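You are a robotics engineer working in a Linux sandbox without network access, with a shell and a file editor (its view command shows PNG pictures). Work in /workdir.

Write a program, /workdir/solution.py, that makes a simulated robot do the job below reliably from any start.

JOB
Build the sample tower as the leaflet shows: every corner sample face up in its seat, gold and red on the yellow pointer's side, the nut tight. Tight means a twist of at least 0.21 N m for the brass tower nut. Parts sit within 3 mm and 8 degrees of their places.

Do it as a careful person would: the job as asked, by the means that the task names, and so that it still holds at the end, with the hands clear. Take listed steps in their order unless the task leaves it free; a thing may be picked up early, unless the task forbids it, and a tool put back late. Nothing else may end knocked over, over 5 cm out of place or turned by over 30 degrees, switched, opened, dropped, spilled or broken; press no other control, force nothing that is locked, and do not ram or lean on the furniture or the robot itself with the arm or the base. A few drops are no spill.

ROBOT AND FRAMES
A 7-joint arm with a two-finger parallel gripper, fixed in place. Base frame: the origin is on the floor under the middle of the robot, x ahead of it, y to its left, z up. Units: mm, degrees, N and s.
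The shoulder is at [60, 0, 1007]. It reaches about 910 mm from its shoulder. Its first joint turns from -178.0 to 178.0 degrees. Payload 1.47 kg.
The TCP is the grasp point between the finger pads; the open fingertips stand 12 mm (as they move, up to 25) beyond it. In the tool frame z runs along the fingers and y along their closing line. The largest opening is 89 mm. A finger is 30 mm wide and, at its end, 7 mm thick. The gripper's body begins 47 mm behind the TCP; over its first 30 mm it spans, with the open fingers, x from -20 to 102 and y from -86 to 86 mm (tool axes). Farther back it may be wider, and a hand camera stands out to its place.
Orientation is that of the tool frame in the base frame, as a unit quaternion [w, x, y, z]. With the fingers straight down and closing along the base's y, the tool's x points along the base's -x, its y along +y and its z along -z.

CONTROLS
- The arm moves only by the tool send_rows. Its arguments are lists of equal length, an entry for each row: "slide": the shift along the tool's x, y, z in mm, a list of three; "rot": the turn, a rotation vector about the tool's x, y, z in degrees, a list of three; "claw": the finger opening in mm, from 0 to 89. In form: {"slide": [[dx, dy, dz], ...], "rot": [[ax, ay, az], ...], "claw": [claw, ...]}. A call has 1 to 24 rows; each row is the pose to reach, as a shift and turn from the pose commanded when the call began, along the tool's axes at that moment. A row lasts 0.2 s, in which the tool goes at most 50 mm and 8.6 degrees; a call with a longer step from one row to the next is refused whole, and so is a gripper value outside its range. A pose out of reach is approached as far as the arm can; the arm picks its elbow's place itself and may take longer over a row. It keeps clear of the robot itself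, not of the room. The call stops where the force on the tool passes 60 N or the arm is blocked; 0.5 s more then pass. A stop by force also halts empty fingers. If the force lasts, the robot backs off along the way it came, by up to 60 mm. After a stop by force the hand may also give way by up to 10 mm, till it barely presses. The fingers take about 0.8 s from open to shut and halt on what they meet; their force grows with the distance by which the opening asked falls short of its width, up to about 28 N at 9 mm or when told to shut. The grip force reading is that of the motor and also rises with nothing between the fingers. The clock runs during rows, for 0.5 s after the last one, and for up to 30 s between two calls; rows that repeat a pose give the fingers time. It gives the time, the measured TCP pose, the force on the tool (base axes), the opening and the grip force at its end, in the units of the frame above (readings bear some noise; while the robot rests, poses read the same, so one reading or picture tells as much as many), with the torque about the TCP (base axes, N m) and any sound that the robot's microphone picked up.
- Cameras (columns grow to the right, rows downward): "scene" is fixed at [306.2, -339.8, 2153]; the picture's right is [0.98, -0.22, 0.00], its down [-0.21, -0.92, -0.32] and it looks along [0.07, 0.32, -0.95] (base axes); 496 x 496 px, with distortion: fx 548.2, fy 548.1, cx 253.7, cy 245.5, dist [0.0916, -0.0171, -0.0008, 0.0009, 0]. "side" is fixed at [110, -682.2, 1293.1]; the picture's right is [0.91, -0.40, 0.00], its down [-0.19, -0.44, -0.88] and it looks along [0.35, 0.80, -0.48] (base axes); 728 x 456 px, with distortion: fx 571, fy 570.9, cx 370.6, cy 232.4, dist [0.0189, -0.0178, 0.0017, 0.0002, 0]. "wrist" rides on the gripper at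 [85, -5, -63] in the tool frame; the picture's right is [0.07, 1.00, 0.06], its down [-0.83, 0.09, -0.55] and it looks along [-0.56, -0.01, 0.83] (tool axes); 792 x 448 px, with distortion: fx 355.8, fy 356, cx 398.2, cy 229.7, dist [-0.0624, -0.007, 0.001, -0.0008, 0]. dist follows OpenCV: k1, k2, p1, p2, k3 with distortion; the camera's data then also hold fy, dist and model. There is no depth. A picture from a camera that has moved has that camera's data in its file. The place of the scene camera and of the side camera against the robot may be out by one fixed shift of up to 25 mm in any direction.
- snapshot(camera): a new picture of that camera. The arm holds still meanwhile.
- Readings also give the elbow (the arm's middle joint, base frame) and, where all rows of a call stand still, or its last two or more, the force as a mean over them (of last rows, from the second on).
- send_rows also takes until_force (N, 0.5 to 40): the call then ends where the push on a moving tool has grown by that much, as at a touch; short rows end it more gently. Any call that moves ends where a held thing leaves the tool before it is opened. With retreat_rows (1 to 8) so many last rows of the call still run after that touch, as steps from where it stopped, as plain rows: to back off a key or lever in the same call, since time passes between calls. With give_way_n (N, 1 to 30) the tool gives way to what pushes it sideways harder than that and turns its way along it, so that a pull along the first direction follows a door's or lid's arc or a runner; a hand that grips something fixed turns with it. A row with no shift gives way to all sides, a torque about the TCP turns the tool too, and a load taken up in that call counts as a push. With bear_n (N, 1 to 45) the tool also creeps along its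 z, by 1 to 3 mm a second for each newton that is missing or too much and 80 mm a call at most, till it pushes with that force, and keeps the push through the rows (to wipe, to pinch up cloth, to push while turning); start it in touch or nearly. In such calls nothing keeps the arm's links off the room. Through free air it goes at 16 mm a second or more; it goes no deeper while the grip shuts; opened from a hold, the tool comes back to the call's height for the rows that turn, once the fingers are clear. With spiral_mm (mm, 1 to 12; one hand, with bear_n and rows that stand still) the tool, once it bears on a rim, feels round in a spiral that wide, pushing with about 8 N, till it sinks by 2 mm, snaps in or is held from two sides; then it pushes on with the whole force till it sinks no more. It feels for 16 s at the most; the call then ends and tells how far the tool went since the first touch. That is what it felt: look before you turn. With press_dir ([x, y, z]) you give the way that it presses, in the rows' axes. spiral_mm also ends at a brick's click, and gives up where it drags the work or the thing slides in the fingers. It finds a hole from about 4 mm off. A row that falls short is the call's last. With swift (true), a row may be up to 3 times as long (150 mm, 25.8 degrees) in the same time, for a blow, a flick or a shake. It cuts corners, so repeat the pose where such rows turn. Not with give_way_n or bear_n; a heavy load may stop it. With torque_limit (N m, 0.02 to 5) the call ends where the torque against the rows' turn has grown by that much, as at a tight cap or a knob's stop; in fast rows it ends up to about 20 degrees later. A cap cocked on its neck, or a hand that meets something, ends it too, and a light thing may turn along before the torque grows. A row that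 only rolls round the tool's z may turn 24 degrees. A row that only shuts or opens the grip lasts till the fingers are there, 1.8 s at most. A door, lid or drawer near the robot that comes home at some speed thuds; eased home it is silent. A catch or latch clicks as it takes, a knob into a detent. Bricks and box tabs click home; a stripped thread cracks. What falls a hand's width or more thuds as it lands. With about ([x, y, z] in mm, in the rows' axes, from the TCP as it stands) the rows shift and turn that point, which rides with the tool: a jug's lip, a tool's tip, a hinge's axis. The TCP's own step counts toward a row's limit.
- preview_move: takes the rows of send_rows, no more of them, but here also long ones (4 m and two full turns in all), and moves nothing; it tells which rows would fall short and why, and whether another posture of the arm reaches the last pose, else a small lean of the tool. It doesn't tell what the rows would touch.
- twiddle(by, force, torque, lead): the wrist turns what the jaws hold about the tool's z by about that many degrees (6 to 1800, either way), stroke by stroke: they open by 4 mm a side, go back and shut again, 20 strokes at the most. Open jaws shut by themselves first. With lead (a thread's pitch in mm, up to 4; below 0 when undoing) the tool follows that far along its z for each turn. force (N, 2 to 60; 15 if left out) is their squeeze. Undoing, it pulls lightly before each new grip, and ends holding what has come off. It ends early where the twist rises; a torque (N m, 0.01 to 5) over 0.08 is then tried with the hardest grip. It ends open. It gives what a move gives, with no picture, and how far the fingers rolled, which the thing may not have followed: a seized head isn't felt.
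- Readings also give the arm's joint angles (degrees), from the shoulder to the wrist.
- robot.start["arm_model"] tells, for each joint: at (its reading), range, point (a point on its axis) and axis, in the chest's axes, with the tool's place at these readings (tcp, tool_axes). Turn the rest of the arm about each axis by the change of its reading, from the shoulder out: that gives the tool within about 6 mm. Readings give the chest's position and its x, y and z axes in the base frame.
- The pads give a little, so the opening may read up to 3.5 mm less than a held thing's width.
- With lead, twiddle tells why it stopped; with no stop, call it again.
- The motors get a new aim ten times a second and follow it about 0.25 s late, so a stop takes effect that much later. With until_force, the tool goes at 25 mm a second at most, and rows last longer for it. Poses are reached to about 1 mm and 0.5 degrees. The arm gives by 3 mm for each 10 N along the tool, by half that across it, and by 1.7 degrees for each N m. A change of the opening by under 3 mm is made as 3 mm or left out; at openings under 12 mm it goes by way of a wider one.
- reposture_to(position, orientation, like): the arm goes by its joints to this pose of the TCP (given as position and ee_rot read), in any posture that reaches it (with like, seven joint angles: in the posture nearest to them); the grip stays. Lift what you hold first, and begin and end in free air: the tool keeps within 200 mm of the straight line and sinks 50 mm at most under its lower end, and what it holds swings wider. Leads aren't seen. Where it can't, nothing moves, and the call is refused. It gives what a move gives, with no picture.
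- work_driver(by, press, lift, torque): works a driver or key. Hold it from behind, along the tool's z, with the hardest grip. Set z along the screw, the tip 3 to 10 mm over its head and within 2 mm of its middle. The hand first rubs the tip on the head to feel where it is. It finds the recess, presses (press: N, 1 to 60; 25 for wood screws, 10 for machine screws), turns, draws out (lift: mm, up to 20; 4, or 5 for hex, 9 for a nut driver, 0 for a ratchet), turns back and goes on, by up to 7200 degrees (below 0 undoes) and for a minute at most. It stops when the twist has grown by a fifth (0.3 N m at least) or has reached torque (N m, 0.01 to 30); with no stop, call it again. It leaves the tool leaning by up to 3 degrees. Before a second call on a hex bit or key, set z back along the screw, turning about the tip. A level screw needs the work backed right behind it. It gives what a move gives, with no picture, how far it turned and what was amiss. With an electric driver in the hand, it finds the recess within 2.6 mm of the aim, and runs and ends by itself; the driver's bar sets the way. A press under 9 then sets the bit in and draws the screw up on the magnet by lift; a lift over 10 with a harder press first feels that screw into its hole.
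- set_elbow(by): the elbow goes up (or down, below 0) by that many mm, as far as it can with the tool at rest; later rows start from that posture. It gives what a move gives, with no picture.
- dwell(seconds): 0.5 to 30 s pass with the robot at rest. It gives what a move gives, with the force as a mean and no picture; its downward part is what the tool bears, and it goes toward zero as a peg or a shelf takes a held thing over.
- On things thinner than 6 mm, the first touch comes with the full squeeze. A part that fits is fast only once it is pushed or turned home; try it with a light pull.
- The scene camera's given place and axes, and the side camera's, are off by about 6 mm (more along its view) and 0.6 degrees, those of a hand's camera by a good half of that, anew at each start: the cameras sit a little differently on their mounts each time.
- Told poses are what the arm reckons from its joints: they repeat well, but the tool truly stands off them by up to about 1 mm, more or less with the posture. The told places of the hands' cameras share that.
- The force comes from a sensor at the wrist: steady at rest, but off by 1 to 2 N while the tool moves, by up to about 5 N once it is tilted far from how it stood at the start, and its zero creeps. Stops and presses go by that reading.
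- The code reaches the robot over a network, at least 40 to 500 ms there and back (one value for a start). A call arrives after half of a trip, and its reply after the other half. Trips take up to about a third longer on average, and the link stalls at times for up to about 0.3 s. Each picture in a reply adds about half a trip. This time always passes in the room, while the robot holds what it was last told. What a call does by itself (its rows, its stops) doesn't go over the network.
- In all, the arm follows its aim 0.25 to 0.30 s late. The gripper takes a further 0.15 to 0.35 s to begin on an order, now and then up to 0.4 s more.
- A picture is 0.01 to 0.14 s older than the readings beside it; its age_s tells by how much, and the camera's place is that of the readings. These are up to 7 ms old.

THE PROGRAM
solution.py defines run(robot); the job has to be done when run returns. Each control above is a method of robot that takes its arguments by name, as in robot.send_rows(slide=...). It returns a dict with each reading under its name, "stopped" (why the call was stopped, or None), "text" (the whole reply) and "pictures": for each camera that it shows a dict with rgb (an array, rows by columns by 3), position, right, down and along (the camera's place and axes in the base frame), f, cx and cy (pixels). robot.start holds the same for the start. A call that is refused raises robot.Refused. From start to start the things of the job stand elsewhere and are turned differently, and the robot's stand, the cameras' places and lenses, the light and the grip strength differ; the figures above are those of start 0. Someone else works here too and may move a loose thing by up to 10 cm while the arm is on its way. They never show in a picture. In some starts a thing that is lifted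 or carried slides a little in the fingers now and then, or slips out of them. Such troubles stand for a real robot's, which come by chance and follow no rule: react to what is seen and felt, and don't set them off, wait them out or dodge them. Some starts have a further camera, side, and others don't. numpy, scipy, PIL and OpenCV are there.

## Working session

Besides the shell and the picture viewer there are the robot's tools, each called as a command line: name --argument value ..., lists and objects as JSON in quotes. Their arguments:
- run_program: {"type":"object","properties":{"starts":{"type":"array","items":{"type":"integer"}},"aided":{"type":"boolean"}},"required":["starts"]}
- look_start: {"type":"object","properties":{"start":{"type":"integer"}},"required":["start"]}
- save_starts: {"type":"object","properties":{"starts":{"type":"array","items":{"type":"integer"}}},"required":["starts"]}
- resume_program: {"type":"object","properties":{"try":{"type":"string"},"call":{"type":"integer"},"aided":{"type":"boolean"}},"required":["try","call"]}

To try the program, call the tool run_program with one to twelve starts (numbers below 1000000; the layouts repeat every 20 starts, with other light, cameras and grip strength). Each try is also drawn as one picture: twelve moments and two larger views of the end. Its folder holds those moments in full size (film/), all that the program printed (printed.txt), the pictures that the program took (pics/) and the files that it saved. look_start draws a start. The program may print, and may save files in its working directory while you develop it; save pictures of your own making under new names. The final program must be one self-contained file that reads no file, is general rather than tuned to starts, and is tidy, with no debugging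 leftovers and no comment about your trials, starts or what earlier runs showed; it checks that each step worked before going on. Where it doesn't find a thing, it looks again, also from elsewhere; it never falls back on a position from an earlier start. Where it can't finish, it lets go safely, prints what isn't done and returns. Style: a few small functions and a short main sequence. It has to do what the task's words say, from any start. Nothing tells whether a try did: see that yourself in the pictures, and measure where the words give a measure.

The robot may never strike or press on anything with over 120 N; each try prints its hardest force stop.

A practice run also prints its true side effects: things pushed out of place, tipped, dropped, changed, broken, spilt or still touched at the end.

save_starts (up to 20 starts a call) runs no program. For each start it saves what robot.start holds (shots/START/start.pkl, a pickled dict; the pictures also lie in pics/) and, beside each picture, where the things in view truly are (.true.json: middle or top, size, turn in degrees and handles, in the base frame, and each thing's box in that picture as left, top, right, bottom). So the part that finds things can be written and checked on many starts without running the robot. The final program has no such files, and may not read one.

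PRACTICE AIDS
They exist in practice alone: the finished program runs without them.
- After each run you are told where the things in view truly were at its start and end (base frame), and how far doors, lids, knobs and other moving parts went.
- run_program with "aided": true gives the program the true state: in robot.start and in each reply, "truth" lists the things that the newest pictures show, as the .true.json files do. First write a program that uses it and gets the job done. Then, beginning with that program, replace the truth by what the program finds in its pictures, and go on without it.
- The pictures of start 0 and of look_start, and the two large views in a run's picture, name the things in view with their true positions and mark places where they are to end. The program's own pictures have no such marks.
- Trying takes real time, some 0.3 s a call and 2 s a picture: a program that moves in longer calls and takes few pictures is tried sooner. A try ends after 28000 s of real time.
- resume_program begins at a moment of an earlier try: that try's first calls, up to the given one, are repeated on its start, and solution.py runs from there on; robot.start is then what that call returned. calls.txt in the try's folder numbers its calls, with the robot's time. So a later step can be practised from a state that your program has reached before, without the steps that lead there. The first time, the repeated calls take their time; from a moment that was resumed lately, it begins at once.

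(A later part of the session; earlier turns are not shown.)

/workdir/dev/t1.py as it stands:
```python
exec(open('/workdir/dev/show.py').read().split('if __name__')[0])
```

run_program --starts '[702,703,706,707,709,710,711,712,714,715,718,719]'

```text
start 702: the program ran to its end; ended at 1474 s after 619 calls; force stops 0; side effects: none; picture: runs/043_start702/film.png
truly, at the start (base frame, mm): tower foot middle [545.0, 250.0, 847.0], turned -178.0 degrees; black sleeve middle [477.0, 682.0, 769.0], turned 6.0 degrees; large tier middle [655.0, 591.0, 769.0], turned 86.0 degrees; large gold corner sample middle [618.0, 32.0, 765.0], turned -47.0 degrees; large red corner sample middle [540.0, 49.0, 765.0], turned -29.0 degrees; large blue corner sample middle [445.0, 4.0, 765.0], turned 123.0 degrees; large white corner sample middle [686.0, 23.0, 765.0], turned -97.0 degrees; black sleeve middle [577.0, 486.0, 769.0], turned -50.0 degrees; medium tier middle [476.0, 428.0, 769.0], turned 89.0 degrees; medium gold corner sample middle [617.0, -66.0, 765.0], turned -77.0 degrees; medium red corner sample middle [456.0, -95.0, 765.0], turned 146.0 degrees; medium blue corner sample middle [676.0, -113.0, 765.0], turned 159.0 degrees; medium white corner sample middle [525.0, -109.0, 765.0], turned 121.0 degrees; black sleeve middle [474.0, 524.0, 769.0], turned 28.0 degrees; small tier middle [683.0, 428.0, 769.0], turned -176.0 degrees; small gold corner sample middle [463.0, -212.0, 764.0], turned 149.0 degrees
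truly, at the end (base frame, mm): tower foot middle [622.0, 230.0, 847.0], turned -178.0 degrees; black sleeve middle [622.0, 216.0, 873.0], turned -32.0 degrees; large tier middle [622.0, 216.0, 801.0], turned 3.0 degrees; large gold corner sample middle [666.0, 263.0, 804.0], turned -178.0 degrees; large red corner sample middle [574.0, 259.0, 804.0], turned -87.0 degrees; large blue corner sample middle [578.0, 168.0, 804.0], turned 3.0 degrees; large white corner sample middle [670.0, 172.0, 804.0], turned 92.0 degrees; black sleeve middle [621.0, 216.0, 825.0], turned -80.0 degrees; medium tier middle [622.0, 216.0, 849.0], turned 94.0 degrees; medium gold corner sample middle [657.0, 255.0, 852.0], turned -177.0 degrees; medium red corner sample middle [583.0, 250.0, 852.0], turned -86.0 degrees; medium blue corner sample middle [588.0, 176.0, 852.0], turned 4.0 degrees; medium white corner sample middle [662.0, 182.0, 852.0], turned 94.0 degrees; black sleeve middle [622.0, 216.0, 777.0], turned 30.0 degrees; small tier middle [622.0, 215.0, 897.0], turned 96.0 degrees; small gold corner sample middle [648.0, 247.0, 899.0], turned -174.0 degrees
! tower search [-22.1 -79.5   0.    0.    0.    0.3] 0.85 @51
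! regrasp large tier 0.00 0.00 [581.9 594.  756.6] [ 0.  0. 38.] @87
! regrasp small white sample 16.18 0.00 [ 557.9 -102.   756.6] [ 0.  0. 38.] @447
The tower is built and the nut is tight.
wall 1356 cpu 82

start 703: the program ran to its end; ended at 1496 s after 594 calls; force stops 0; side effects: none; picture: runs/043_start703/film.png
truly, at the start (base frame, mm): tower foot middle [522.0, 67.0, 838.0], turned 65.0 degrees; black sleeve middle [530.0, 496.0, 765.0], turned 94.0 degrees; large tier middle [707.0, 397.0, 765.0], turned -43.0 degrees; large gold corner sample middle [456.0, -112.0, 762.0], turned -54.0 degrees; large red corner sample middle [640.0, -169.0, 760.0], turned 28.0 degrees; large blue corner sample middle [526.0, -124.0, 762.0], turned -53.0 degrees; large white corner sample middle [348.0, -85.0, 762.0], turned 109.0 degrees; black sleeve middle [468.0, 431.0, 765.0], turned 177.0 degrees; medium tier middle [471.0, 270.0, 765.0], turned 169.0 degrees; medium gold corner sample middle [341.0, -229.0, 762.0], turned -40.0 degrees; medium red corner sample middle [470.0, -267.0, 762.0], turned 129.0 degrees; medium blue corner sample middle [428.0, -236.0, 762.0], turned -55.0 degrees; medium white corner sample middle [552.0, -306.0, 762.0], turned -131.0 degrees; black sleeve middle [434.0, 391.0, 765.0], turned -81.0 degrees; small tier middle [609.0, 252.0, 765.0], turned 78.0 degrees; small gold corner sample middle [259.0, -331.0, 758.0], turned 80.0 degrees
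truly, at the end (base frame, mm): tower foot middle [520.0, 64.0, 838.0], turned 64.0 degrees; black sleeve middle [508.0, 70.0, 818.0], turned 53.0 degrees; large tier middle [508.0, 70.0, 795.0], turned -26.0 degrees; large gold corner sample middle [528.0, 13.0, 798.0], turned 64.0 degrees; large red corner sample middle [566.0, 91.0, 798.0], turned 154.0 degrees; large blue corner sample middle [488.0, 127.0, 798.0], turned -115.0 degrees; large white corner sample middle [451.0, 49.0, 798.0], turned -26.0 degrees; black sleeve middle [508.0, 70.0, 863.0], turned 140.0 degrees; medium tier middle [508.0, 71.0, 840.0], turned 155.0 degrees; medium gold corner sample middle [525.0, 25.0, 842.0], turned 65.0 degrees; medium red corner sample middle [554.0, 87.0, 842.0], turned 154.0 degrees; medium blue corner sample middle [491.0, 117.0, 842.0], turned -115.0 degrees; medium white corner sample middle [462.0, 54.0, 842.0], turned -26.0 degrees; black sleeve middle [508.0, 70.0, 773.0], turned -136.0 degrees; small tier middle [508.0, 71.0, 885.0], turned -27.0 degrees; small gold corner sample middle [519.0, 34.0, 887.0], turned 63.0 degrees
The tower is built and the nut is tight.
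wall 1408 cpu 87

start 706: the program ran to its end; ended at 1293 s after 605 calls; force stops 0; side effects: none; picture: runs/043_start706/film.png
truly, at the start (base frame, mm): tower foot middle [629.0, 26.0, 829.0], turned 76.0 degrees; black sleeve middle [496.0, 499.0, 753.0], turned -136.0 degrees; large tier middle [688.0, 388.0, 753.0], turned 85.0 degrees; large gold corner sample middle [591.0, -117.0, 750.0], turned 10.0 degrees; large red corner sample middle [633.0, -188.0, 750.0], turned 58.0 degrees; large blue corner sample middle [496.0, -130.0, 750.0], turned 126.0 degrees; large white corner sample middle [445.0, -74.0, 750.0], turned -56.0 degrees; black sleeve middle [481.0, 467.0, 753.0], turned 135.0 degrees; medium tier middle [500.0, 260.0, 753.0], turned 85.0 degrees; medium gold corner sample middle [549.0, -259.0, 750.0], turned -66.0 degrees; medium red corner sample middle [621.0, -293.0, 750.0], turned -78.0 degrees; medium blue corner sample middle [373.0, -170.0, 750.0], turned 73.0 degrees; medium white corner sample middle [478.0, -222.0, 750.0], turned -101.0 degrees; black sleeve middle [559.0, 356.0, 753.0], turned 5.0 degrees; small tier middle [698.0, 227.0, 753.0], turned 85.0 degrees; small gold corner sample middle [579.0, -362.0, 749.0], turned -135.0 degrees
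truly, at the end (base frame, mm): tower foot middle [628.0, 26.0, 829.0], turned 76.0 degrees; black sleeve middle [614.0, 29.0, 854.0], turned -179.0 degrees; large tier middle [614.0, 30.0, 785.0], turned 76.0 degrees; large gold corner sample middle [648.0, -23.0, 788.0], turned 76.0 degrees; large red corner sample middle [668.0, 63.0, 788.0], turned 166.0 degrees; large blue corner sample middle [582.0, 83.0, 788.0], turned -104.0 degrees; large white corner sample middle [561.0, -2.0, 788.0], turned -14.0 degrees; black sleeve middle [614.0, 30.0, 808.0], turned 109.0 degrees; medium tier middle [615.0, 30.0, 831.0], turned 75.0 degrees; medium gold corner sample middle [640.0, -14.0, 834.0], turned 75.0 degrees; medium red corner sample middle [659.0, 55.0, 834.0], turned 165.0 degrees; medium blue corner sample middle [589.0, 73.0, 834.0], turned -105.0 degrees; medium white corner sample middle [570.0, 4.0, 834.0], turned -15.0 degrees; black sleeve middle [615.0, 30.0, 762.0], turned -25.0 degrees; small tier middle [614.0, 30.0, 877.0], turned -15.0 degrees; small gold corner sample middle [634.0, -4.0, 879.0], turned 76.0 degrees
The tower is built and the nut is tight.
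wall 1247 cpu 80

start 707: the program ran to its end; ended at 1326 s after 592 calls; force stops 0; side effects: none; picture: runs/043_start707/film.png
truly, at the start (base frame, mm): tower foot middle [385.0, 195.0, 835.0], turned -91.0 degrees; black sleeve middle [184.0, 596.0, 753.0], turned -171.0 degrees; large tier middle [403.0, 551.0, 762.0], turned 104.0 degrees; large gold corner sample middle [509.0, 52.0, 760.0], turned 133.0 degrees; large red corner sample middle [439.0, 39.0, 760.0], turned 142.0 degrees; large blue corner sample middle [314.0, 28.0, 760.0], turned 155.0 degrees; large white corner sample middle [377.0, 13.0, 760.0], turned 111.0 degrees; black sleeve middle [213.0, 512.0, 762.0], turned -157.0 degrees; medium tier middle [280.0, 344.0, 762.0], turned 108.0 degrees; medium gold corner sample middle [399.0, -85.0, 759.0], turned 128.0 degrees; medium red corner sample middle [355.0, -86.0, 759.0], turned -51.0 degrees; medium blue corner sample middle [477.0, -53.0, 759.0], turned -38.0 degrees; medium white corner sample middle [555.0, -42.0, 759.0], turned -46.0 degrees; black sleeve middle [211.0, 453.0, 762.0], turned 95.0 degrees; small tier middle [477.0, 401.0, 762.0], turned 107.0 degrees; small gold corner sample middle [291.0, -231.0, 750.0], turned 23.0 degrees
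truly, at the end (base frame, mm): tower foot middle [449.0, 236.0, 835.0], turned -91.0 degrees; black sleeve middle [463.0, 236.0, 815.0], turned 140.0 degrees; large tier middle [463.0, 235.0, 792.0], turned 89.0 degrees; large gold corner sample middle [421.0, 279.0, 795.0], turned -91.0 degrees; large red corner sample middle [420.0, 193.0, 795.0], turned -1.0 degrees; large blue corner sample middle [505.0, 192.0, 795.0], turned 89.0 degrees; large white corner sample middle [506.0, 277.0, 795.0], turned 179.0 degrees; black sleeve middle [462.0, 236.0, 859.0], turned 157.0 degrees; medium tier middle [462.0, 236.0, 837.0], turned 89.0 degrees; medium gold corner sample middle [429.0, 271.0, 839.0], turned -91.0 degrees; medium red corner sample middle [428.0, 202.0, 839.0], turned 0.0 degrees; medium blue corner sample middle [497.0, 201.0, 839.0], turned 89.0 degrees; medium white corner sample middle [498.0, 269.0, 839.0], turned 179.0 degrees; black sleeve middle [462.0, 236.0, 770.0], turned 66.0 degrees; small tier middle [462.0, 236.0, 881.0], turned 89.0 degrees; small gold corner sample middle [436.0, 263.0, 883.0], turned -91.0 degrees
! tower search [-62.5 -40.7   0.    0.    0.   -0.4] 0.95 @46
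The tower is built and the nut is tight.
wall 1386 cpu 92

start 709: the program ran to its end; ended at 1391 s after 632 calls; force stops 0; side effects: none; picture: runs/043_start709/film.png
truly, at the start (base frame, mm): tower foot middle [484.0, 231.0, 841.0], turned 8.0 degrees; black sleeve middle [199.0, 609.0, 767.0], turned 70.0 degrees; large tier middle [394.0, 589.0, 767.0], turned 102.0 degrees; large gold corner sample middle [512.0, 66.0, 763.0], turned -50.0 degrees; large red corner sample middle [581.0, 110.0, 763.0], turned -157.0 degrees; large blue corner sample middle [432.0, 52.0, 763.0], turned -40.0 degrees; large white corner sample middle [343.0, 12.0, 763.0], turned 134.0 degrees; black sleeve middle [184.0, 560.0, 767.0], turned 163.0 degrees; medium tier middle [220.0, 385.0, 767.0], turned -70.0 degrees; medium gold corner sample middle [364.0, -99.0, 763.0], turned 74.0 degrees; medium red corner sample middle [439.0, -105.0, 763.0], turned 110.0 degrees; medium blue corner sample middle [542.0, -90.0, 763.0], turned -54.0 degrees; medium white corner sample middle [608.0, -26.0, 763.0], turned -32.0 degrees; black sleeve middle [210.0, 486.0, 767.0], turned -123.0 degrees; small tier middle [459.0, 431.0, 767.0], turned 105.0 degrees; small gold corner sample middle [544.0, -164.0, 762.0], turned 32.0 degrees
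truly, at the end (base frame, mm): tower foot middle [486.0, 234.0, 841.0], turned 5.0 degrees; black sleeve middle [486.0, 248.0, 774.0], turned 15.0 degrees; large tier middle [485.0, 248.0, 797.0], turned 95.0 degrees; large gold corner sample middle [446.0, 200.0, 800.0], turned 6.0 degrees; large red corner sample middle [533.0, 208.0, 800.0], turned 95.0 degrees; large blue corner sample middle [525.0, 296.0, 800.0], turned -174.0 degrees; large white corner sample middle [438.0, 287.0, 800.0], turned -85.0 degrees; black sleeve middle [485.0, 247.0, 820.0], turned 110.0 degrees; medium tier middle [485.0, 247.0, 843.0], turned -86.0 degrees; medium gold corner sample middle [452.0, 210.0, 845.0], turned 4.0 degrees; medium red corner sample middle [522.0, 215.0, 845.0], turned 94.0 degrees; medium blue corner sample middle [518.0, 285.0, 845.0], turned -177.0 degrees; medium white corner sample middle [448.0, 281.0, 845.0], turned -87.0 degrees; black sleeve middle [485.0, 247.0, 866.0], turned -154.0 degrees; small tier middle [485.0, 247.0, 889.0], turned 94.0 degrees; small gold corner sample middle [460.0, 218.0, 891.0], turned 4.0 degrees
! 765.50 sleeve : the sleeve was not lifted [206. 490. 826.] 0.00 @378
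The tower is built and the nut is tight.
wall 1414 cpu 87

start 710: the program ran to its end; ended at 1441 s after 585 calls; force stops 0; side effects: none; picture: runs/043_start710/film.png
truly, at the start (base frame, mm): tower foot middle [519.0, 73.0, 843.0], turned -114.0 degrees; black sleeve middle [448.0, 493.0, 766.0], turned -131.0 degrees; large tier middle [665.0, 379.0, 766.0], turned 85.0 degrees; large gold corner sample middle [437.0, -100.0, 763.0], turned -46.0 degrees; large red corner sample middle [350.0, -68.0, 763.0], turned 60.0 degrees; large blue corner sample middle [507.0, -114.0, 763.0], turned -39.0 degrees; large white corner sample middle [587.0, -112.0, 763.0], turned -35.0 degrees; black sleeve middle [457.0, 431.0, 766.0], turned -19.0 degrees; medium tier middle [436.0, 282.0, 766.0], turned 159.0 degrees; medium gold corner sample middle [566.0, -228.0, 762.0], turned 159.0 degrees; medium red corner sample middle [326.0, -172.0, 762.0], turned 147.0 degrees; medium blue corner sample middle [397.0, -219.0, 762.0], turned 104.0 degrees; medium white corner sample middle [486.0, -213.0, 762.0], turned 100.0 degrees; black sleeve middle [454.0, 380.0, 766.0], turned -100.0 degrees; small tier middle [588.0, 227.0, 766.0], turned 3.0 degrees; small gold corner sample middle [318.0, -319.0, 762.0], turned -2.0 degrees
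truly, at the end (base frame, mm): tower foot middle [520.0, 70.0, 843.0], turned -118.0 degrees; black sleeve middle [532.0, 64.0, 868.0], turned -171.0 degrees; large tier middle [532.0, 63.0, 798.0], turned 61.0 degrees; large gold corner sample middle [516.0, 124.0, 801.0], turned -119.0 degrees; large red corner sample middle [471.0, 46.0, 801.0], turned -30.0 degrees; large blue corner sample middle [549.0, 1.0, 801.0], turned 60.0 degrees; large white corner sample middle [594.0, 80.0, 801.0], turned 150.0 degrees; black sleeve middle [533.0, 63.0, 774.0], turned -59.0 degrees; medium tier middle [533.0, 63.0, 845.0], turned 153.0 degrees; medium gold corner sample middle [518.0, 112.0, 847.0], turned -117.0 degrees; medium red corner sample middle [484.0, 47.0, 847.0], turned -27.0 degrees; medium blue corner sample middle [549.0, 14.0, 847.0], turned 63.0 degrees; medium white corner sample middle [582.0, 79.0, 847.0], turned 153.0 degrees; black sleeve middle [533.0, 63.0, 821.0], turned -143.0 degrees; small tier middle [532.0, 63.0, 892.0], turned -28.0 degrees; small gold corner sample middle [520.0, 101.0, 894.0], turned -117.0 degrees
The tower is built and the nut is tight.
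wall 1399 cpu 100

start 711: the program ran to its end; ended at 1342 s after 570 calls; force stops 0; side effects: none; picture: runs/043_start711/film.png
truly, at the start (base frame, mm): tower foot middle [596.0, 203.0, 823.0], turned -103.0 degrees; black sleeve middle [397.0, 604.0, 741.0], turned 160.0 degrees; large tier middle [664.0, 530.0, 751.0], turned 71.0 degrees; large gold corner sample middle [521.0, 46.0, 747.0], turned 137.0 degrees; large red corner sample middle [707.0, 52.0, 747.0], turned 176.0 degrees; large blue corner sample middle [632.0, 26.0, 747.0], turned -16.0 degrees; large white corner sample middle [433.0, 29.0, 747.0], turned 151.0 degrees; black sleeve middle [582.0, 447.0, 751.0], turned 6.0 degrees; medium tier middle [462.0, 439.0, 751.0], turned -21.0 degrees; medium gold corner sample middle [596.0, -98.0, 747.0], turned 10.0 degrees; medium red corner sample middle [682.0, -126.0, 747.0], turned 99.0 degrees; medium blue corner sample middle [494.0, -67.0, 747.0], turned 143.0 degrees; medium white corner sample middle [436.0, -87.0, 747.0], turned 80.0 degrees; black sleeve middle [452.0, 580.0, 751.0], turned 3.0 degrees; small tier middle [643.0, 372.0, 751.0], turned -18.0 degrees; small gold corner sample middle [422.0, -197.0, 746.0], turned -93.0 degrees
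truly, at the end (base frame, mm): tower foot middle [596.0, 203.0, 823.0], turned -103.0 degrees; black sleeve middle [610.0, 200.0, 848.0], turned 116.0 degrees; large tier middle [610.0, 200.0, 781.0], turned 77.0 degrees; large gold corner sample middle [579.0, 252.0, 783.0], turned -103.0 degrees; large red corner sample middle [558.0, 168.0, 783.0], turned -13.0 degrees; large blue corner sample middle [642.0, 148.0, 783.0], turned 76.0 degrees; large white corner sample middle [662.0, 232.0, 783.0], turned 166.0 degrees; black sleeve middle [610.0, 200.0, 803.0], turned -7.0 degrees; medium tier middle [610.0, 200.0, 825.0], turned -15.0 degrees; medium gold corner sample middle [586.0, 242.0, 828.0], turned -105.0 degrees; medium red corner sample middle [568.0, 175.0, 828.0], turned -15.0 degrees; medium blue corner sample middle [635.0, 158.0, 828.0], turned 76.0 degrees; medium white corner sample middle [652.0, 224.0, 828.0], turned 166.0 degrees; black sleeve middle [610.0, 200.0, 758.0], turned -38.0 degrees; small tier middle [610.0, 200.0, 870.0], turned -14.0 degrees; small gold corner sample middle [591.0, 233.0, 872.0], turned -105.0 degrees
The tower is built and the nut is tight.
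wall 1269 cpu 72

start 712: the program ran to its end; ended at 1692 s after 628 calls; force stops 0; side effects: none; picture: runs/043_start712/film.png
truly, at the start (base frame, mm): tower foot middle [530.0, 19.0, 840.0], turned -74.0 degrees; black sleeve middle [382.0, 452.0, 761.0], turned 5.0 degrees; large tier middle [614.0, 373.0, 761.0], turned 75.0 degrees; large gold corner sample middle [453.0, -148.0, 759.0], turned 98.0 degrees; large red corner sample middle [556.0, -167.0, 759.0], turned -10.0 degrees; large blue corner sample middle [333.0, -117.0, 759.0], turned 104.0 degrees; large white corner sample middle [401.0, -130.0, 759.0], turned 109.0 degrees; black sleeve middle [402.0, 427.0, 761.0], turned 112.0 degrees; medium tier middle [412.0, 235.0, 761.0], turned 89.0 degrees; medium gold corner sample middle [466.0, -256.0, 758.0], turned -52.0 degrees; medium red corner sample middle [324.0, -186.0, 758.0], turned 61.0 degrees; medium blue corner sample middle [387.0, -252.0, 758.0], turned -66.0 degrees; medium white corner sample middle [525.0, -304.0, 758.0], turned -37.0 degrees; black sleeve middle [371.0, 388.0, 761.0], turned -105.0 degrees; small tier middle [603.0, 198.0, 761.0], turned 67.0 degrees; small gold corner sample middle [493.0, -384.0, 758.0], turned -67.0 degrees
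truly, at the end (base frame, mm): tower foot middle [530.0, 19.0, 840.0], turned -74.0 degrees; black sleeve middle [545.0, 23.0, 818.0], turned -44.0 degrees; large tier middle [544.0, 22.0, 794.0], turned 107.0 degrees; large gold corner sample middle [487.0, 52.0, 797.0], turned -74.0 degrees; large red corner sample middle [514.0, -35.0, 797.0], turned 17.0 degrees; large blue corner sample middle [602.0, -8.0, 797.0], turned 107.0 degrees; large white corner sample middle [574.0, 79.0, 797.0], turned -163.0 degrees; black sleeve middle [545.0, 22.0, 865.0], turned 53.0 degrees; medium tier middle [544.0, 22.0, 842.0], turned 16.0 degrees; medium gold corner sample middle [499.0, 47.0, 844.0], turned -74.0 degrees; medium red corner sample middle [519.0, -22.0, 844.0], turned 16.0 degrees; medium blue corner sample middle [590.0, -3.0, 844.0], turned 106.0 degrees; medium white corner sample middle [570.0, 67.0, 844.0], turned -165.0 degrees; black sleeve middle [544.0, 23.0, 770.0], turned -147.0 degrees; small tier middle [544.0, 23.0, 889.0], turned 16.0 degrees; small gold corner sample middle [508.0, 42.0, 891.0], turned -73.0 degrees
! 1008.40 small tier : the arm did not get where it should (stopped in row 4: the held thing  [582. 190. 969.] 0.00 @408
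The tower is built and the nut is tight.
wall 1610 cpu 93

start 714: the program ran to its end; ended at 1470 s after 620 calls; force stops 0; side effects: none; picture: runs/043_start714/film.png
truly, at the start (base frame, mm): tower foot middle [482.0, 39.0, 826.0], turned -81.0 degrees; black sleeve middle [286.0, 473.0, 742.0], turned 94.0 degrees; large tier middle [534.0, 433.0, 752.0], turned -80.0 degrees; large gold corner sample middle [422.0, -137.0, 749.0], turned 124.0 degrees; large red corner sample middle [600.0, -73.0, 749.0], turned -26.0 degrees; large blue corner sample middle [366.0, -150.0, 749.0], turned -82.0 degrees; large white corner sample middle [517.0, -146.0, 749.0], turned -79.0 degrees; black sleeve middle [350.0, 418.0, 752.0], turned -29.0 degrees; medium tier middle [384.0, 249.0, 752.0], turned -85.0 degrees; medium gold corner sample middle [360.0, -240.0, 748.0], turned -162.0 degrees; medium red corner sample middle [453.0, -253.0, 748.0], turned -53.0 degrees; medium blue corner sample middle [528.0, -248.0, 748.0], turned -42.0 degrees; medium white corner sample middle [587.0, -234.0, 748.0], turned 18.0 degrees; black sleeve middle [316.0, 384.0, 752.0], turned -21.0 degrees; small tier middle [539.0, 226.0, 752.0], turned -117.0 degrees; small gold corner sample middle [327.0, -388.0, 745.0], turned -87.0 degrees
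truly, at the end (base frame, mm): tower foot middle [482.0, 39.0, 826.0], turned -81.0 degrees; black sleeve middle [497.0, 40.0, 805.0], turned 13.0 degrees; large tier middle [496.0, 41.0, 782.0], turned -81.0 degrees; large gold corner sample middle [447.0, 76.0, 785.0], turned -80.0 degrees; large red corner sample middle [461.0, -10.0, 785.0], turned 9.0 degrees; large blue corner sample middle [547.0, 5.0, 785.0], turned 99.0 degrees; large white corner sample middle [532.0, 90.0, 785.0], turned -171.0 degrees; black sleeve middle [497.0, 40.0, 851.0], turned -80.0 degrees; medium tier middle [496.0, 41.0, 828.0], turned -82.0 degrees; medium gold corner sample middle [456.0, 70.0, 830.0], turned -81.0 degrees; medium red corner sample middle [466.0, 1.0, 830.0], turned 8.0 degrees; medium blue corner sample middle [536.0, 12.0, 830.0], turned 99.0 degrees; medium white corner sample middle [526.0, 81.0, 830.0], turned -172.0 degrees; black sleeve middle [496.0, 41.0, 759.0], turned -71.0 degrees; small tier middle [496.0, 41.0, 873.0], turned -171.0 degrees; small gold corner sample middle [464.0, 63.0, 875.0], turned -81.0 degrees
! 190.20 large tier : the large tier is no longer where it was [536. 425. 816.] 38.90 @86
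! not there small white sample [ 524.9 -315.8  748.5] @427
! overview for small white sample @427
The tower is built and the nut is tight.
wall 1395 cpu 110

start 715: the program ran to its end; ended at 1605 s after 679 calls; force stops 0; side effects: none; picture: runs/043_start715/film.png
truly, at the start (base frame, mm): tower foot middle [577.0, 267.0, 842.0], turned -92.0 degrees; black sleeve middle [280.0, 639.0, 766.0], turned 142.0 degrees; large tier middle [507.0, 645.0, 766.0], turned -163.0 degrees; large gold corner sample middle [532.0, 76.0, 763.0], turned -30.0 degrees; large red corner sample middle [711.0, 110.0, 762.0], turned -130.0 degrees; large blue corner sample middle [595.0, 97.0, 763.0], turned -15.0 degrees; large white corner sample middle [466.0, 59.0, 763.0], turned -30.0 degrees; black sleeve middle [289.0, 559.0, 766.0], turned 176.0 degrees; medium tier middle [387.0, 430.0, 766.0], turned -70.0 degrees; medium gold corner sample middle [697.0, -26.0, 763.0], turned -75.0 degrees; medium red corner sample middle [563.0, -34.0, 763.0], turned -30.0 degrees; medium blue corner sample middle [620.0, 3.0, 763.0], turned -5.0 degrees; medium white corner sample middle [496.0, -47.0, 763.0], turned -9.0 degrees; black sleeve middle [293.0, 495.0, 766.0], turned -160.0 degrees; small tier middle [581.0, 463.0, 766.0], turned 121.0 degrees; small gold corner sample middle [487.0, -181.0, 762.0], turned 84.0 degrees
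truly, at the end (base frame, mm): tower foot middle [577.0, 267.0, 842.0], turned -92.0 degrees; black sleeve middle [592.0, 267.0, 775.0], turned 68.0 degrees; large tier middle [592.0, 266.0, 798.0], turned 178.0 degrees; large gold corner sample middle [549.0, 312.0, 801.0], turned -93.0 degrees; large red corner sample middle [546.0, 224.0, 801.0], turned -1.0 degrees; large blue corner sample middle [635.0, 221.0, 801.0], turned 88.0 degrees; large white corner sample middle [637.0, 309.0, 801.0], turned 178.0 degrees; black sleeve middle [592.0, 266.0, 821.0], turned 123.0 degrees; medium tier middle [592.0, 267.0, 844.0], turned -92.0 degrees; medium gold corner sample middle [557.0, 303.0, 846.0], turned -92.0 degrees; medium red corner sample middle [555.0, 233.0, 846.0], turned -2.0 degrees; medium blue corner sample middle [626.0, 230.0, 846.0], turned 88.0 degrees; medium white corner sample middle [629.0, 301.0, 846.0], turned 178.0 degrees; black sleeve middle [592.0, 266.0, 867.0], turned 155.0 degrees; small tier middle [592.0, 266.0, 890.0], turned 89.0 degrees; small gold corner sample middle [564.0, 294.0, 892.0], turned -91.0 degrees
! 192.00 large tier : the large tier was not lifted [510. 638. 830.] 0.00 @78
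! 836.30 sleeve : the sleeve is no longer where it was [299. 493. 827.] 39.30 @374
! not there sleeve [292.6 494.4 766. ] @391
! regrasp small tier 0.00 0.00 [366.1 401.9 754.2] [ 0.  0. 38.] @423
! 1145.10 small red sample : the small red sample is no longer where it was [722. -94. 823.] 55.60 @516
! 1183.50 small red sample : the arm did not get where it should (stopped in row 9: the held thing  [662.  91. 908.] 4.80 @536
The tower is built and the nut is tight.
wall 1574 cpu 123

start 718: the program ran to its end; ended at 3513 s after 1518 calls; force stops 0; side effects: none; picture: runs/043_start718/film.png
truly, at the start (base frame, mm): tower foot middle [448.0, 163.0, 837.0], turned 72.0 degrees; black sleeve middle [178.0, 507.0, 762.0], turned -143.0 degrees; large tier middle [412.0, 551.0, 762.0], turned 77.0 degrees; large gold corner sample middle [403.0, -9.0, 759.0], turned -43.0 degrees; large red corner sample middle [566.0, -76.0, 759.0], turned 82.0 degrees; large blue corner sample middle [298.0, -68.0, 759.0], turned 150.0 degrees; large white corner sample middle [479.0, -34.0, 759.0], turned -88.0 degrees; black sleeve middle [295.0, 441.0, 762.0], turned -143.0 degrees; medium tier middle [267.0, 322.0, 762.0], turned 100.0 degrees; medium gold corner sample middle [576.0, -192.0, 758.0], turned -102.0 degrees; medium red corner sample middle [485.0, -115.0, 758.0], turned 118.0 degrees; medium blue corner sample middle [401.0, -143.0, 758.0], turned 131.0 degrees; medium white corner sample middle [352.0, -149.0, 758.0], turned -37.0 degrees; black sleeve middle [247.0, 415.0, 762.0], turned -66.0 degrees; small tier middle [466.0, 352.0, 762.0], turned 12.0 degrees; small gold corner sample middle [413.0, -279.0, 758.0], turned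 131.0 degrees
truly, at the end (base frame, mm): tower foot middle [446.0, 163.0, 837.0], turned 73.0 degrees; black sleeve middle [432.0, 166.0, 770.0], turned 172.0 degrees; large tier middle [432.0, 167.0, 793.0], turned -17.0 degrees; large gold corner sample middle [461.0, 112.0, 795.0], turned 73.0 degrees; large red corner sample middle [487.0, 196.0, 795.0], turned 163.0 degrees; large blue corner sample middle [403.0, 222.0, 795.0], turned -107.0 degrees; large white corner sample middle [377.0, 138.0, 795.0], turned -18.0 degrees; black sleeve middle [432.0, 167.0, 815.0], turned -176.0 degrees; medium tier middle [432.0, 167.0, 838.0], turned 73.0 degrees; medium gold corner sample middle [456.0, 123.0, 841.0], turned 73.0 degrees; medium red corner sample middle [476.0, 189.0, 841.0], turned 163.0 degrees; medium blue corner sample middle [410.0, 211.0, 841.0], turned -108.0 degrees; medium white corner sample middle [387.0, 144.0, 841.0], turned -17.0 degrees; black sleeve middle [432.0, 167.0, 861.0], turned -112.0 degrees; small tier middle [432.0, 167.0, 884.0], turned -20.0 degrees; small gold corner sample middle [449.0, 131.0, 886.0], turned 70.0 degrees
! 910.30 small white sample : the arm did not get where it should (stopped in row 18: the held thing [448. -48. 816.] 25.20 @429
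! 956.20 small white sample : the arm did not get where it should (stopped in row 5: the held thing  [448. -26. 895.] 21.10 @454
! 1173.50 small gold sample : the arm did not get where it should (stopped in row 5: the held thing  [ 488. -108.  818.] 12.90 @56
! regrasp small gold sample 180.00 90.00 [ 515.4 -216.5  771. ] [ 0.  0. 38.] @581
! regrasp small gold sample 90.00 0.00 [ 510.  -221.9  750. ] [ 0.  0. 38.] @598
! 1319.20 small gold sample : the small gold sample does not go into its seat [445. 117. 916.] 42.20 @635
! second look nut @751
! not in place @759
Stopped: the nut could not be put in its place
Not done: nut
wall 2723 cpu 428

start 719: the program ran to its end; ended at 1378 s after 588 calls; force stops 0; side effects: none; picture: runs/043_start719/film.png
truly, at the start (base frame, mm): tower foot middle [549.0, 231.0, 828.0], turned -67.0 degrees; black sleeve middle [293.0, 659.0, 752.0], turned 167.0 degrees; large tier middle [533.0, 606.0, 752.0], turned -177.0 degrees; large gold corner sample middle [439.0, 30.0, 749.0], turned -40.0 degrees; large red corner sample middle [710.0, 72.0, 746.0], turned 17.0 degrees; large blue corner sample middle [579.0, 67.0, 749.0], turned 20.0 degrees; large white corner sample middle [493.0, 31.0, 749.0], turned 153.0 degrees; black sleeve middle [294.0, 478.0, 752.0], turned 25.0 degrees; medium tier middle [436.0, 418.0, 752.0], turned 7.0 degrees; medium gold corner sample middle [447.0, -84.0, 748.0], turned -69.0 degrees; medium red corner sample middle [661.0, -13.0, 748.0], turned 32.0 degrees; medium blue corner sample middle [504.0, -62.0, 748.0], turned 162.0 degrees; medium white corner sample middle [578.0, -70.0, 748.0], turned 148.0 degrees; black sleeve middle [302.0, 429.0, 752.0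], turned 11.0 degrees; small tier middle [572.0, 431.0, 752.0], turned 95.0 degrees; small gold corner sample middle [607.0, -135.0, 748.0], turned 117.0 degrees
truly, at the end (base frame, mm): tower foot middle [547.0, 229.0, 828.0], turned -67.0 degrees; black sleeve middle [560.0, 235.0, 760.0], turned 115.0 degrees; large tier middle [560.0, 234.0, 783.0], turned 112.0 degrees; large gold corner sample middle [502.0, 259.0, 786.0], turned -68.0 degrees; large red corner sample middle [536.0, 176.0, 786.0], turned 23.0 degrees; large blue corner sample middle [618.0, 211.0, 786.0], turned 113.0 degrees; large white corner sample middle [585.0, 292.0, 786.0], turned -157.0 degrees; black sleeve middle [560.0, 234.0, 853.0], turned -28.0 degrees; medium tier middle [560.0, 235.0, 830.0], turned 22.0 degrees; medium gold corner sample middle [514.0, 255.0, 832.0], turned -69.0 degrees; medium red corner sample middle [540.0, 188.0, 832.0], turned 21.0 degrees; medium blue corner sample middle [606.0, 214.0, 832.0], turned 112.0 degrees; medium white corner sample middle [580.0, 280.0, 832.0], turned -159.0 degrees; black sleeve middle [560.0, 235.0, 806.0], turned -27.0 degrees; small tier middle [560.0, 235.0, 876.0], turned 22.0 degrees; small gold corner sample middle [524.0, 250.0, 878.0], turned -68.0 degrees
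! 125.50 sleeve : the sleeve is no longer where it was [287. 660. 811.] 38.40 @54
The tower is built and the nut is tight.
wall 1269 cpu 75
```

```bash
cd /workdir && R=runs/043_start718 && grep -n "header\|nut" $R/trace.txt | head -20; n=$(grep -n "^header at" $R/trace.txt | head -1 | cut -d: -f1); sed -n "$n,$((n+62))p" $R/trace.txt | cut -c1-170
```

```text
346:header at [281.5 504.6 750.4] tilt 0.00 0.89 @688
358:nut at [359.8 373.  751.1] tilt 0.00 0.84 @710
380:! second look nut @751
386:! not there nut [459.3 178.4 884.6] @768
388:! not there nut [416.2 188.1 882.3] @772
389:! overview for nut @772
392:! not there nut [419.7 191.6 893.9] @798
394:! not there nut [459.1 174.7 882.9] @802
398:! overview for nut @827
401:! not there nut [408.7 168.5 882.6] @859
405:! not there nut [173.  167.6 759.1] @880
407:Trouble with the nut: the nut was not found
408:! 2061.60 nut : the nut was not found [365.  23. 859.] 88.40 @886
411:! second look nut @894
417:! weak nut at [453.5 178.5 892.2] tilt 90.00 0.65 @911
418:! overview for nut @911
421:! not there nut [416.6 192.8 898.3] @937
425:! overview for nut @960
427:! not there nut [ 234.3 -150.8  768.3] @992
430:! not there nut [415.7 185.3 883.9] @1003
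header at [281.5 504.6 750.4] tilt 0.00 0.89 @688
  plan 0.17 20.81 inf @688
  pre [ 0.2 -0.2 -0.1  0.   0.   0.2] 0.82 room 30.00 #236 @691
  down None [ 0.1  0.3 -0.2  0.2 -0.3 -0.3] [ 55.  30.  12. 108.  -9.  42. -33.] @692
  route [  0   0   0   0   0   0 175 175 175 175 175 175] 0.00 5 @694
  inhand [-0.1 -0.3 -1.4 -0.4 -0.4 -0.2] 0.89 21.10 #237 @696
  rod [-0.4 -0.6 -0.1] 0.70 #238 @696
  lower False [ 0.1 -0.7 -0.5  0.1  0.1 -0.1] [ 0.2 -0.4 -0.6] @697
  lower True [ 0.9 -0.5  1.3 -0.1 -0.1 -0.1] [1.  0.2 0.5] @698
  tower [ 0.3 -0.3 -0.1  0.   0.   0.1] 0.68 0.79 #240 @705
  CHECK [ 0.5  0.2  1.7  0.3 -0.1 -0.2] 0.79 0.50 #241 @705
 inspect [360.  373.2 758.4] 1 / 1 #243 @710
nut at [359.8 373.  751.1] tilt 0.00 0.84 @710
  plan 0.05 29.76 inf @710
  pre [ 0.3  0.   0.1  0.   0.  -0. ] 0.78 room 30.00 #244 @712
  down None [ 0.3  0.1 -0.1  0.1  0.2  0. ] [ 38.  20.  14. 126.  -8.  34. -48.] @713
  route [  0  45 174 174 174 174 174 174 174] 0.00 5 @715
  inhand [ 0.  -0.5  0.2  0.   0.  -0. ] 0.86 30.30 #245 @717
  rod [-0.3 -0.3 -0.1] 0.68 #246 @717
  lower False [ 0.4  0.1  0.6 -0.1  0.1  0.3] [ 0.3 -0.2 -0.8] @718
  lower True [ 0.4  0.8 10.4 -0.2 -0.   0.1] [-0.4 -0.4  0.1] @719
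  started [434.5 166.3 958. ] [-1.9 -0.4  3.8] [  4.8 -11.3  18.2 130.    3.9  60.8 101.9] None @720
  pull [-1.3 -0.6  0.1] [-2.6 -1.  -2.2] stopped in row 7: the force on the tool chang @721
  twiddle 950.00 None [433.1 166.4 953.9] [ 0.2 -0.2 -0.6] @722
  twiddle 770.00 None [432.4 166.8 953.9] [ 0.  -0.1 -0.4] @723
  twiddle 461.00 the twist at the wrist rose to the torque asked for [432.1 166.4 952.4] [ 0.1 -0.4 -0.5] @724
  twiddle 0.00 the twist at the wrist rose to the torque asked for [432.1 166.3 952.5] [ 0.  -0.7 -0.6] @725
  turned [-2.4 -0.9  0.1  0.   0.   0.8] 0.55 @727
  tighten 0.30 5.29 stopped in row 12: the torque grew by the amo [-0.2 -0.5  0.2  0.1  0.1 12.7] [ 0.2  0.3 -0.4] -0.16 30.30 @731
  turned [-0.4  0.1 -0.   0.   0.  -0.2] 0.64 @734
  tighten 0.33 5.53 stopped in row 7: the torque grew by the amou [ 0.3 -0.6  0.5 -0.1 -0.3  4.2] [ 0.7 -0.7 -0.3] -0.18 30.30 @738
  turned [ 0.5 -0.4 -0.2  0.   0.  -0.1] 0.54 @741
  tower [-0.1  0.1 -0.4  0.   0.   0.1] 0.62 0.61 #248 @751
  CHECK [ 0.4 -0.4  2.8  1.1 -0.1 -0.1] 0.80 0.50 #249 @751
! second look nut @751
  tower [ 0.4 -0.  -0.3  0.   0.   0.2] 0.58 0.58 0.57 0.57 #253 @759
  CHECK [ 0.4 -0.4  3.4  0.5 -0.3  0. ] 0.82 0.50 #254 @759
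! not in place @759
 inspect [432.4 166.5 930.8] 1 / 1 #256 @763
 inspect [459.3 178.4 884.6] 1 / 1 #258 @768
! not there nut [459.3 178.4 884.6] @768
 inspect [416.2 188.1 882.3] 0 / 1 #260 @772
! not there nut [416.2 188.1 882.3] @772
! overview for nut @772
 inspect [432.2 136.5 883. ] 1 / 1 #262 @793
 inspect [419.7 191.6 893.9] 1 / 1 #264 @798
! not there nut [419.7 191.6 893.9] @798
 inspect [459.1 174.7 882.9] 1 / 1 #266 @802
! not there nut [459.1 174.7 882.9] @802
 inspect [514.6  66.  749.2] 0 / 1 #268 @808
 inspect [477.3 288.1 749.2] 0 / 1 #270 @814
 inspect [303.7 144.7 749.2] 0 / 1 #272 @827
! overview for nut @827
 inspect [432.2 196.5 883. ] 1 / 1 #274 @855
 inspect [408.7 168.5 882.6] 1 / 1 #276 @859
! not there nut [408.7 168.5 882.6] @859
 inspect [560.1 187.8 749.2] 0 / 1 #278 @865
 inspect [349.1 266.5 749.2] 1 / 1 #280 @871
 inspect [173.  167.6 759.1] 1 / 1 #282 @880
! not there nut [173.  167.6 759.1] @880
 inspect [386.4  44.5 749.2] 0 / 1 #284 @886
Trouble with the nut: the nut was not found
! 2061.60 nut : the nut was not found [365.  23. 859.] 88.40 @886
```

View /workdir/runs/043_start718/film.png

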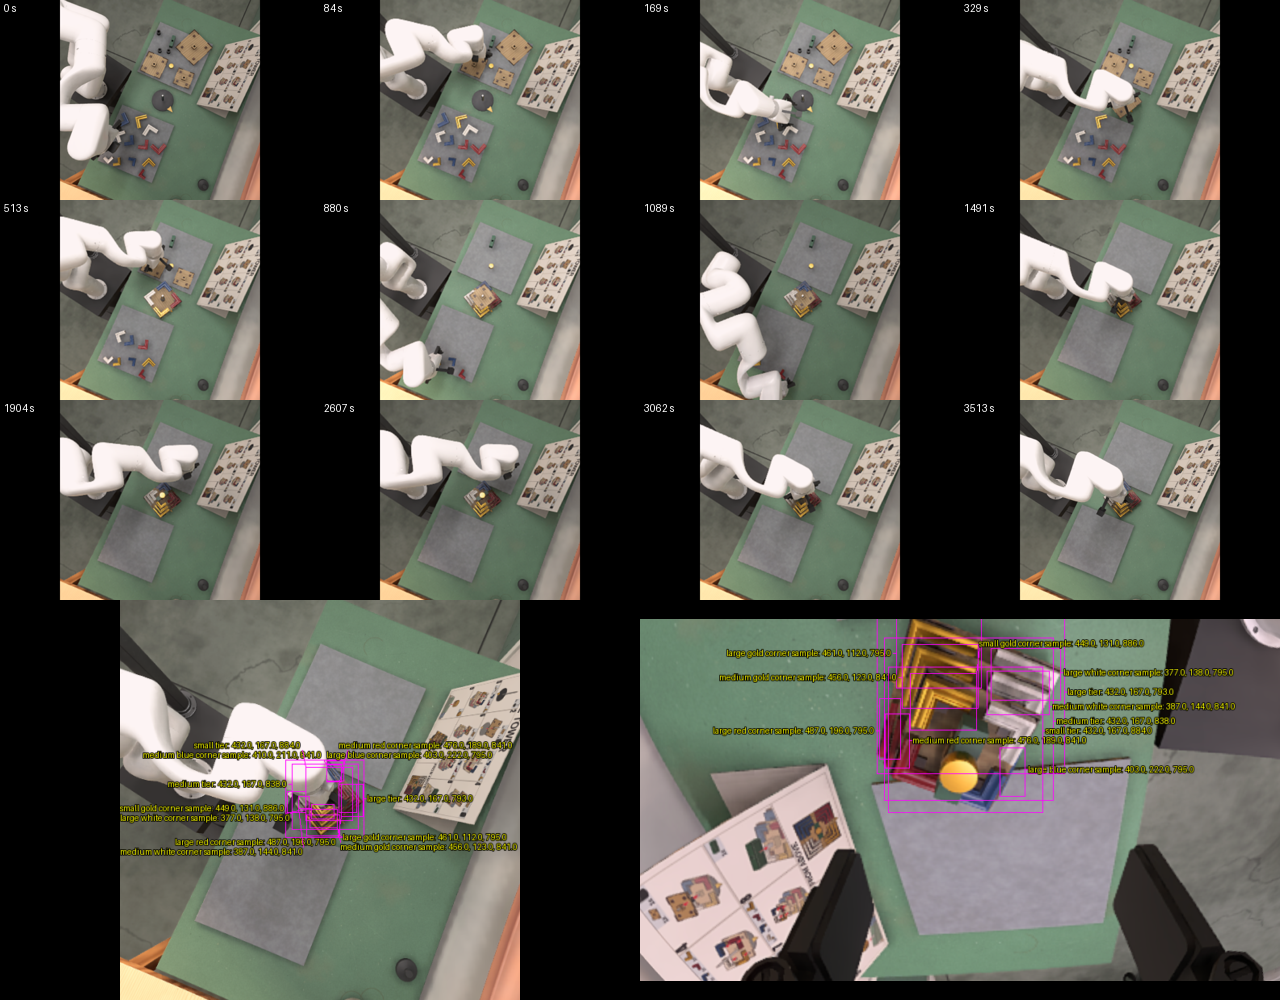

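```bash
cd /workdir && R=runs/043_start718 && grep "^cal\|CHECK\|  tower \|tier on foot" $R/trace.txt | head -75 | cut -c1-110; cat dev/crop.py; python3 dev/show.py 043_start718 248 249 253 254
```

```text
cal 8 [-0.9  3.5 -2.6 -0.3  0.3  0. ] 1.006 0.86 f 414.40 [ 87.3  -6.  -67.4] #7 @51
  tower [-0.2 -0.1 -0.7  0.   0.  -0. ] 0.75 0.76 0.80 #18 @57
  tower [ 0.3  0.2 -0.   0.   0.  -0. ] 0.78 0.74 #25 @81
  CHECK [-0.6  0.   0.9  0.5  0.1 -0.1] 0.83 0.50 #26 @81
  tower [ 0.1  0.4  0.7  0.   0.  -0.3] 0.80 0.81 #34 @106
  CHECK [ 0.  -0.   0.2 -0.   0.1 -0.1] 0.82 0.50 #35 @106
  tower [-0.1 -0.4 -0.2  0.   0.   0.2] 0.74 0.78 #44 @130
  tier on foot [ 0.2  0.1 40.  -0.3 -0.7 90. ] colour 0.83 0.82 @130
  CHECK [-0.7 -0.1  1.4  0.4 -0.4 -0.2] 0.91 0.50 #45 @130
  tower [-0.3  0.3  0.2  0.   0.  -0.9] 0.72 0.70 #54 @157
  tier on foot [ 0.4 -0.4 39.9 -1.3 -1.3 90.2] colour 0.64 0.87 @157
  CHECK [ 0.6 -0.3 -0.   0.3 -0.1 -0.2] 0.87 0.50 #55 @157
  tower [-0.1 -0.4  0.5  0.   0.   0.3] 0.82 0.68 #64 @182
  tier on foot [ 0.4 -0.4 39.3 -0.4  0.2 89.8] colour 0.86 0.82 @182
  CHECK [-0.2 -0.5  0.1 -0.   0.   0. ] 0.90 0.50 #65 @182
  tower [-0.3  0.2  0.1  0.   0.   0.4] 0.77 0.81 #74 @207
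  tier on foot [ 0.5 -0.3 39.3 -0.1  0.4 89.5] colour 0.84 0.89 @207
  CHECK [-0.5  0.1  0.1  1.  -0.   0.4] 0.82 0.50 #75 @207
  tower [-0.2  0.3  0.3  0.   0.  -0. ] 0.83 0.69 #82 @232
  CHECK [-0.4 -1.1 -0.7  0.7 -0.1 -0.2] 0.86 0.50 #83 @232
  tower [ 0.4 -0.1 -0.7  0.   0.   0. ] 0.81 0.86 #91 @258
  CHECK [-0.   0.1 -0.  -0.   0.1  0.1] 0.87 0.50 #92 @258
  tower [ 0.4  0.   0.3  0.   0.  -0.6] 0.82 0.76 #101 @282
  tier on foot [ 0.  -0.1 85.3 -0.1 -0.1 90.1] colour 0.74 0.67 @282
  CHECK [-0.   0.2  1.   0.6 -0.6  0.9] 0.90 0.50 #102 @282
  tower [-0.2 -0.4 -0.2  0.   0.  -0.7] 0.81 0.83 #111 @307
  tier on foot [ 0.3 -0.1 85.3 -0.3 -0.3 90.3] colour 0.61 0.75 @307
  CHECK [ 0.4 -0.5  0.   0.4 -0.3 -0.2] 0.91 0.50 #112 @307
  tower [ 0.  -0.  -0.2  0.   0.  -0.1] 0.79 0.77 #121 @335
  tier on foot [ 0.1 -0.2 85.5 -0.3  0.2 90.3] colour 0.80 0.76 @335
  CHECK [ 0.2 -0.3  0.1  0.8 -0.7  0.6] 0.91 0.50 #122 @335
  tower [-0.1  0.1  0.1  0.   0.   0.4] 0.72 0.80 #131 @359
  tier on foot [ 0.2 -0.1 85.5 -0.   0.1 90.2] colour 0.80 0.68 @359
  CHECK [-0.3  0.6  0.   1.2 -0.8  0.2] 0.83 0.50 #132 @359
  tower [-0.   0.1 -0.   0.   0.   0. ] 0.78 0.76 #139 @390
  CHECK [ 0.3 -0.9  0.1  0.3 -0.1  0.2] 0.84 0.50 #140 @390
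  tower [-0.3 -0.2 -0.2  0.   0.  -0.1] 0.83 0.80 #148 @414
  CHECK [ 0.1 -0.1  0.2 -0.1  0.2 -0. ] 0.87 0.50 #149 @414
  tower [ 0.4  0.1 -0.1  0.   0.   0. ] 0.76 0.79 #154 @437
  tier on foot [  0.1   0.1 131.6  -0.2   0.2  90. ] colour 0.01 0.07 @437
  CHECK [ 1.4  1.5  0.1 -0.  -0.  -0.4] 0.40 0.68 #155 @437
  tower [-0.  -0.   0.2  0.   0.  -0. ] 0.77 0.84 #162 @462
  tier on foot [  0.1   0.1 131.7  -0.3   0.2  90. ] colour 0.01 0.05 @462
  CHECK [2.  1.3 0.1 0.  0.  3. ] 0.40 0.68 #163 @462
  tower [ 0.3  0.1 -0.   0.   0.  -0. ] 0.83 0.77 #174 @490
  tier on foot [  0.1   0.1 131.6  -0.3   0.1  90.1] colour 0.65 0.65 @490
  CHECK [ 0.5 -0.2  0.6  1.1 -0.3  0.2] 0.90 0.50 #175 @490
  tower [-0.1 -0.1 -0.2  0.   0.  -0.1] 0.79 0.87 #184 @517
  tier on foot [  0.1   0.1 131.6  -0.4  -0.   90.2] colour 0.72 0.76 @517
  CHECK [-0.1 -0.1  0.3 -0.2 -0.  -0.6] 0.89 0.50 #185 @517
  tower [-0.  -0.3  0.1  0.   0.  -0.3] 0.84 0.78 #194 @550
  tier on foot [  0.1   0.1 131.6  -0.4   0.2  90.1] colour 0.69 0.80 @550
  CHECK [ 0.1  0.4 -0.   0.8  0.   0.5] 0.90 0.50 #195 @550
  tower [-0.1 -0.1 -0.   0.   0.   0. ] 0.88 0.79 #200 @571
  tier on foot [  0.1   0.1 131.7  -0.5   0.2  90.2] colour 0.00 0.01 @571
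  CHECK [ 2.3  2.6 -0.2  0.   0.   0.1] 0.38 0.68 #201 @571
  tower [-0.3  0.5 -0.4  0.   0.  -0. ] 0.78 0.85 #222 @649
  tier on foot [  0.1   0.1 132.   -0.6   0.2  90. ] colour 0.01 0.00 @649
  CHECK [ 2.4  2.8 -0.2 -0.   0.   0. ] 0.38 0.68 #223 @649
  tower [-0.1  0.  -0.2  0.   0.  -2. ] 0.85 0.73 #232 @680
  tier on foot [  0.3   0.2 132.3  -0.6   0.1  90.3] colour 0.63 0.81 @680
  CHECK [-0.1  0.5  0.1  0.2 -0.5  0.2] 0.68 0.50 #233 @680
  tower [ 0.3 -0.3 -0.1  0.   0.   0.1] 0.68 0.79 #240 @705
  CHECK [ 0.5  0.2  1.7  0.3 -0.1 -0.2] 0.79 0.50 #241 @705
  tower [-0.1  0.1 -0.4  0.   0.   0.1] 0.62 0.61 #248 @751
  CHECK [ 0.4 -0.4  2.8  1.1 -0.1 -0.1] 0.80 0.50 #249 @751
  tower [ 0.4 -0.  -0.3  0.   0.   0.2] 0.58 0.58 0.57 0.57 #253 @759
  CHECK [ 0.4 -0.4  3.4  0.5 -0.3  0. ] 0.82 0.50 #254 @759
  tower [-0.3 -0.  -0.1  0.   0.  -0.1] 0.59 0.57 #286 @894
  CHECK [ 0.5 -0.1  2.9  1.1 -0.3  0.1] 0.80 0.68 #287 @894
  tower [-0.  -0.  -0.3  0.   0.   0. ] 0.60 0.54 0.56 0.57 #291 @902
  CHECK [ 0.5 -0.6  3.8  0.6 -0.2 -0. ] 0.80 0.68 #292 @902
  tower [ 0.3 -0.   0.5  0.   0.  -0.1] 0.61 0.63 #326 @1043
  CHECK [ 0.6 -0.2  3.4  0.6 -0.8  0. ] 0.78 0.68 #327 @1043
  tower [-0.5  0.2  0.   0.   0.  -0. ] 0.56 0.59 0.61 0.61 #331 @1052
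# crop.py RUN "kind" idx.. [RUN "kind" idx..]: crops round that kind, with its colour mask
exec(open('/workdir/dev/t1.py').read())
ims=[]; args=iter(sys.argv[1:])
for a in args:
    if '_' in a: L,kit=load(a); tb=table(a); name=next(args); continue
    tag,v,th=L[int(a)]; t=[t for t in th if t.kind.name==name]
    im=sq(draw(v,screens_of(t),pad=25),330); cv2.putText(im,f'{a} {tag}',(5,18),0,.6,(0,0,255),2); ims.append(im)
    top=TopView(v,tb); c=top.cells(t[0].middle).astype(int); m=top.masks[t[0].kind.colour]; s=top.stamp(t[0].kind.blob,t[0].pose)
    ims.append(sq((np.dstack([m,m,s])*255).astype(np.uint8)[max(0,c[1]-35):c[1]+35,max(0,c[0]-35):c[0]+35],330)); print(a,top.overlap(t[0],top.valid),refit(t[0],[v],(.1,)*6,search=False).score)
mont(ims,4,'v/a.png')
```

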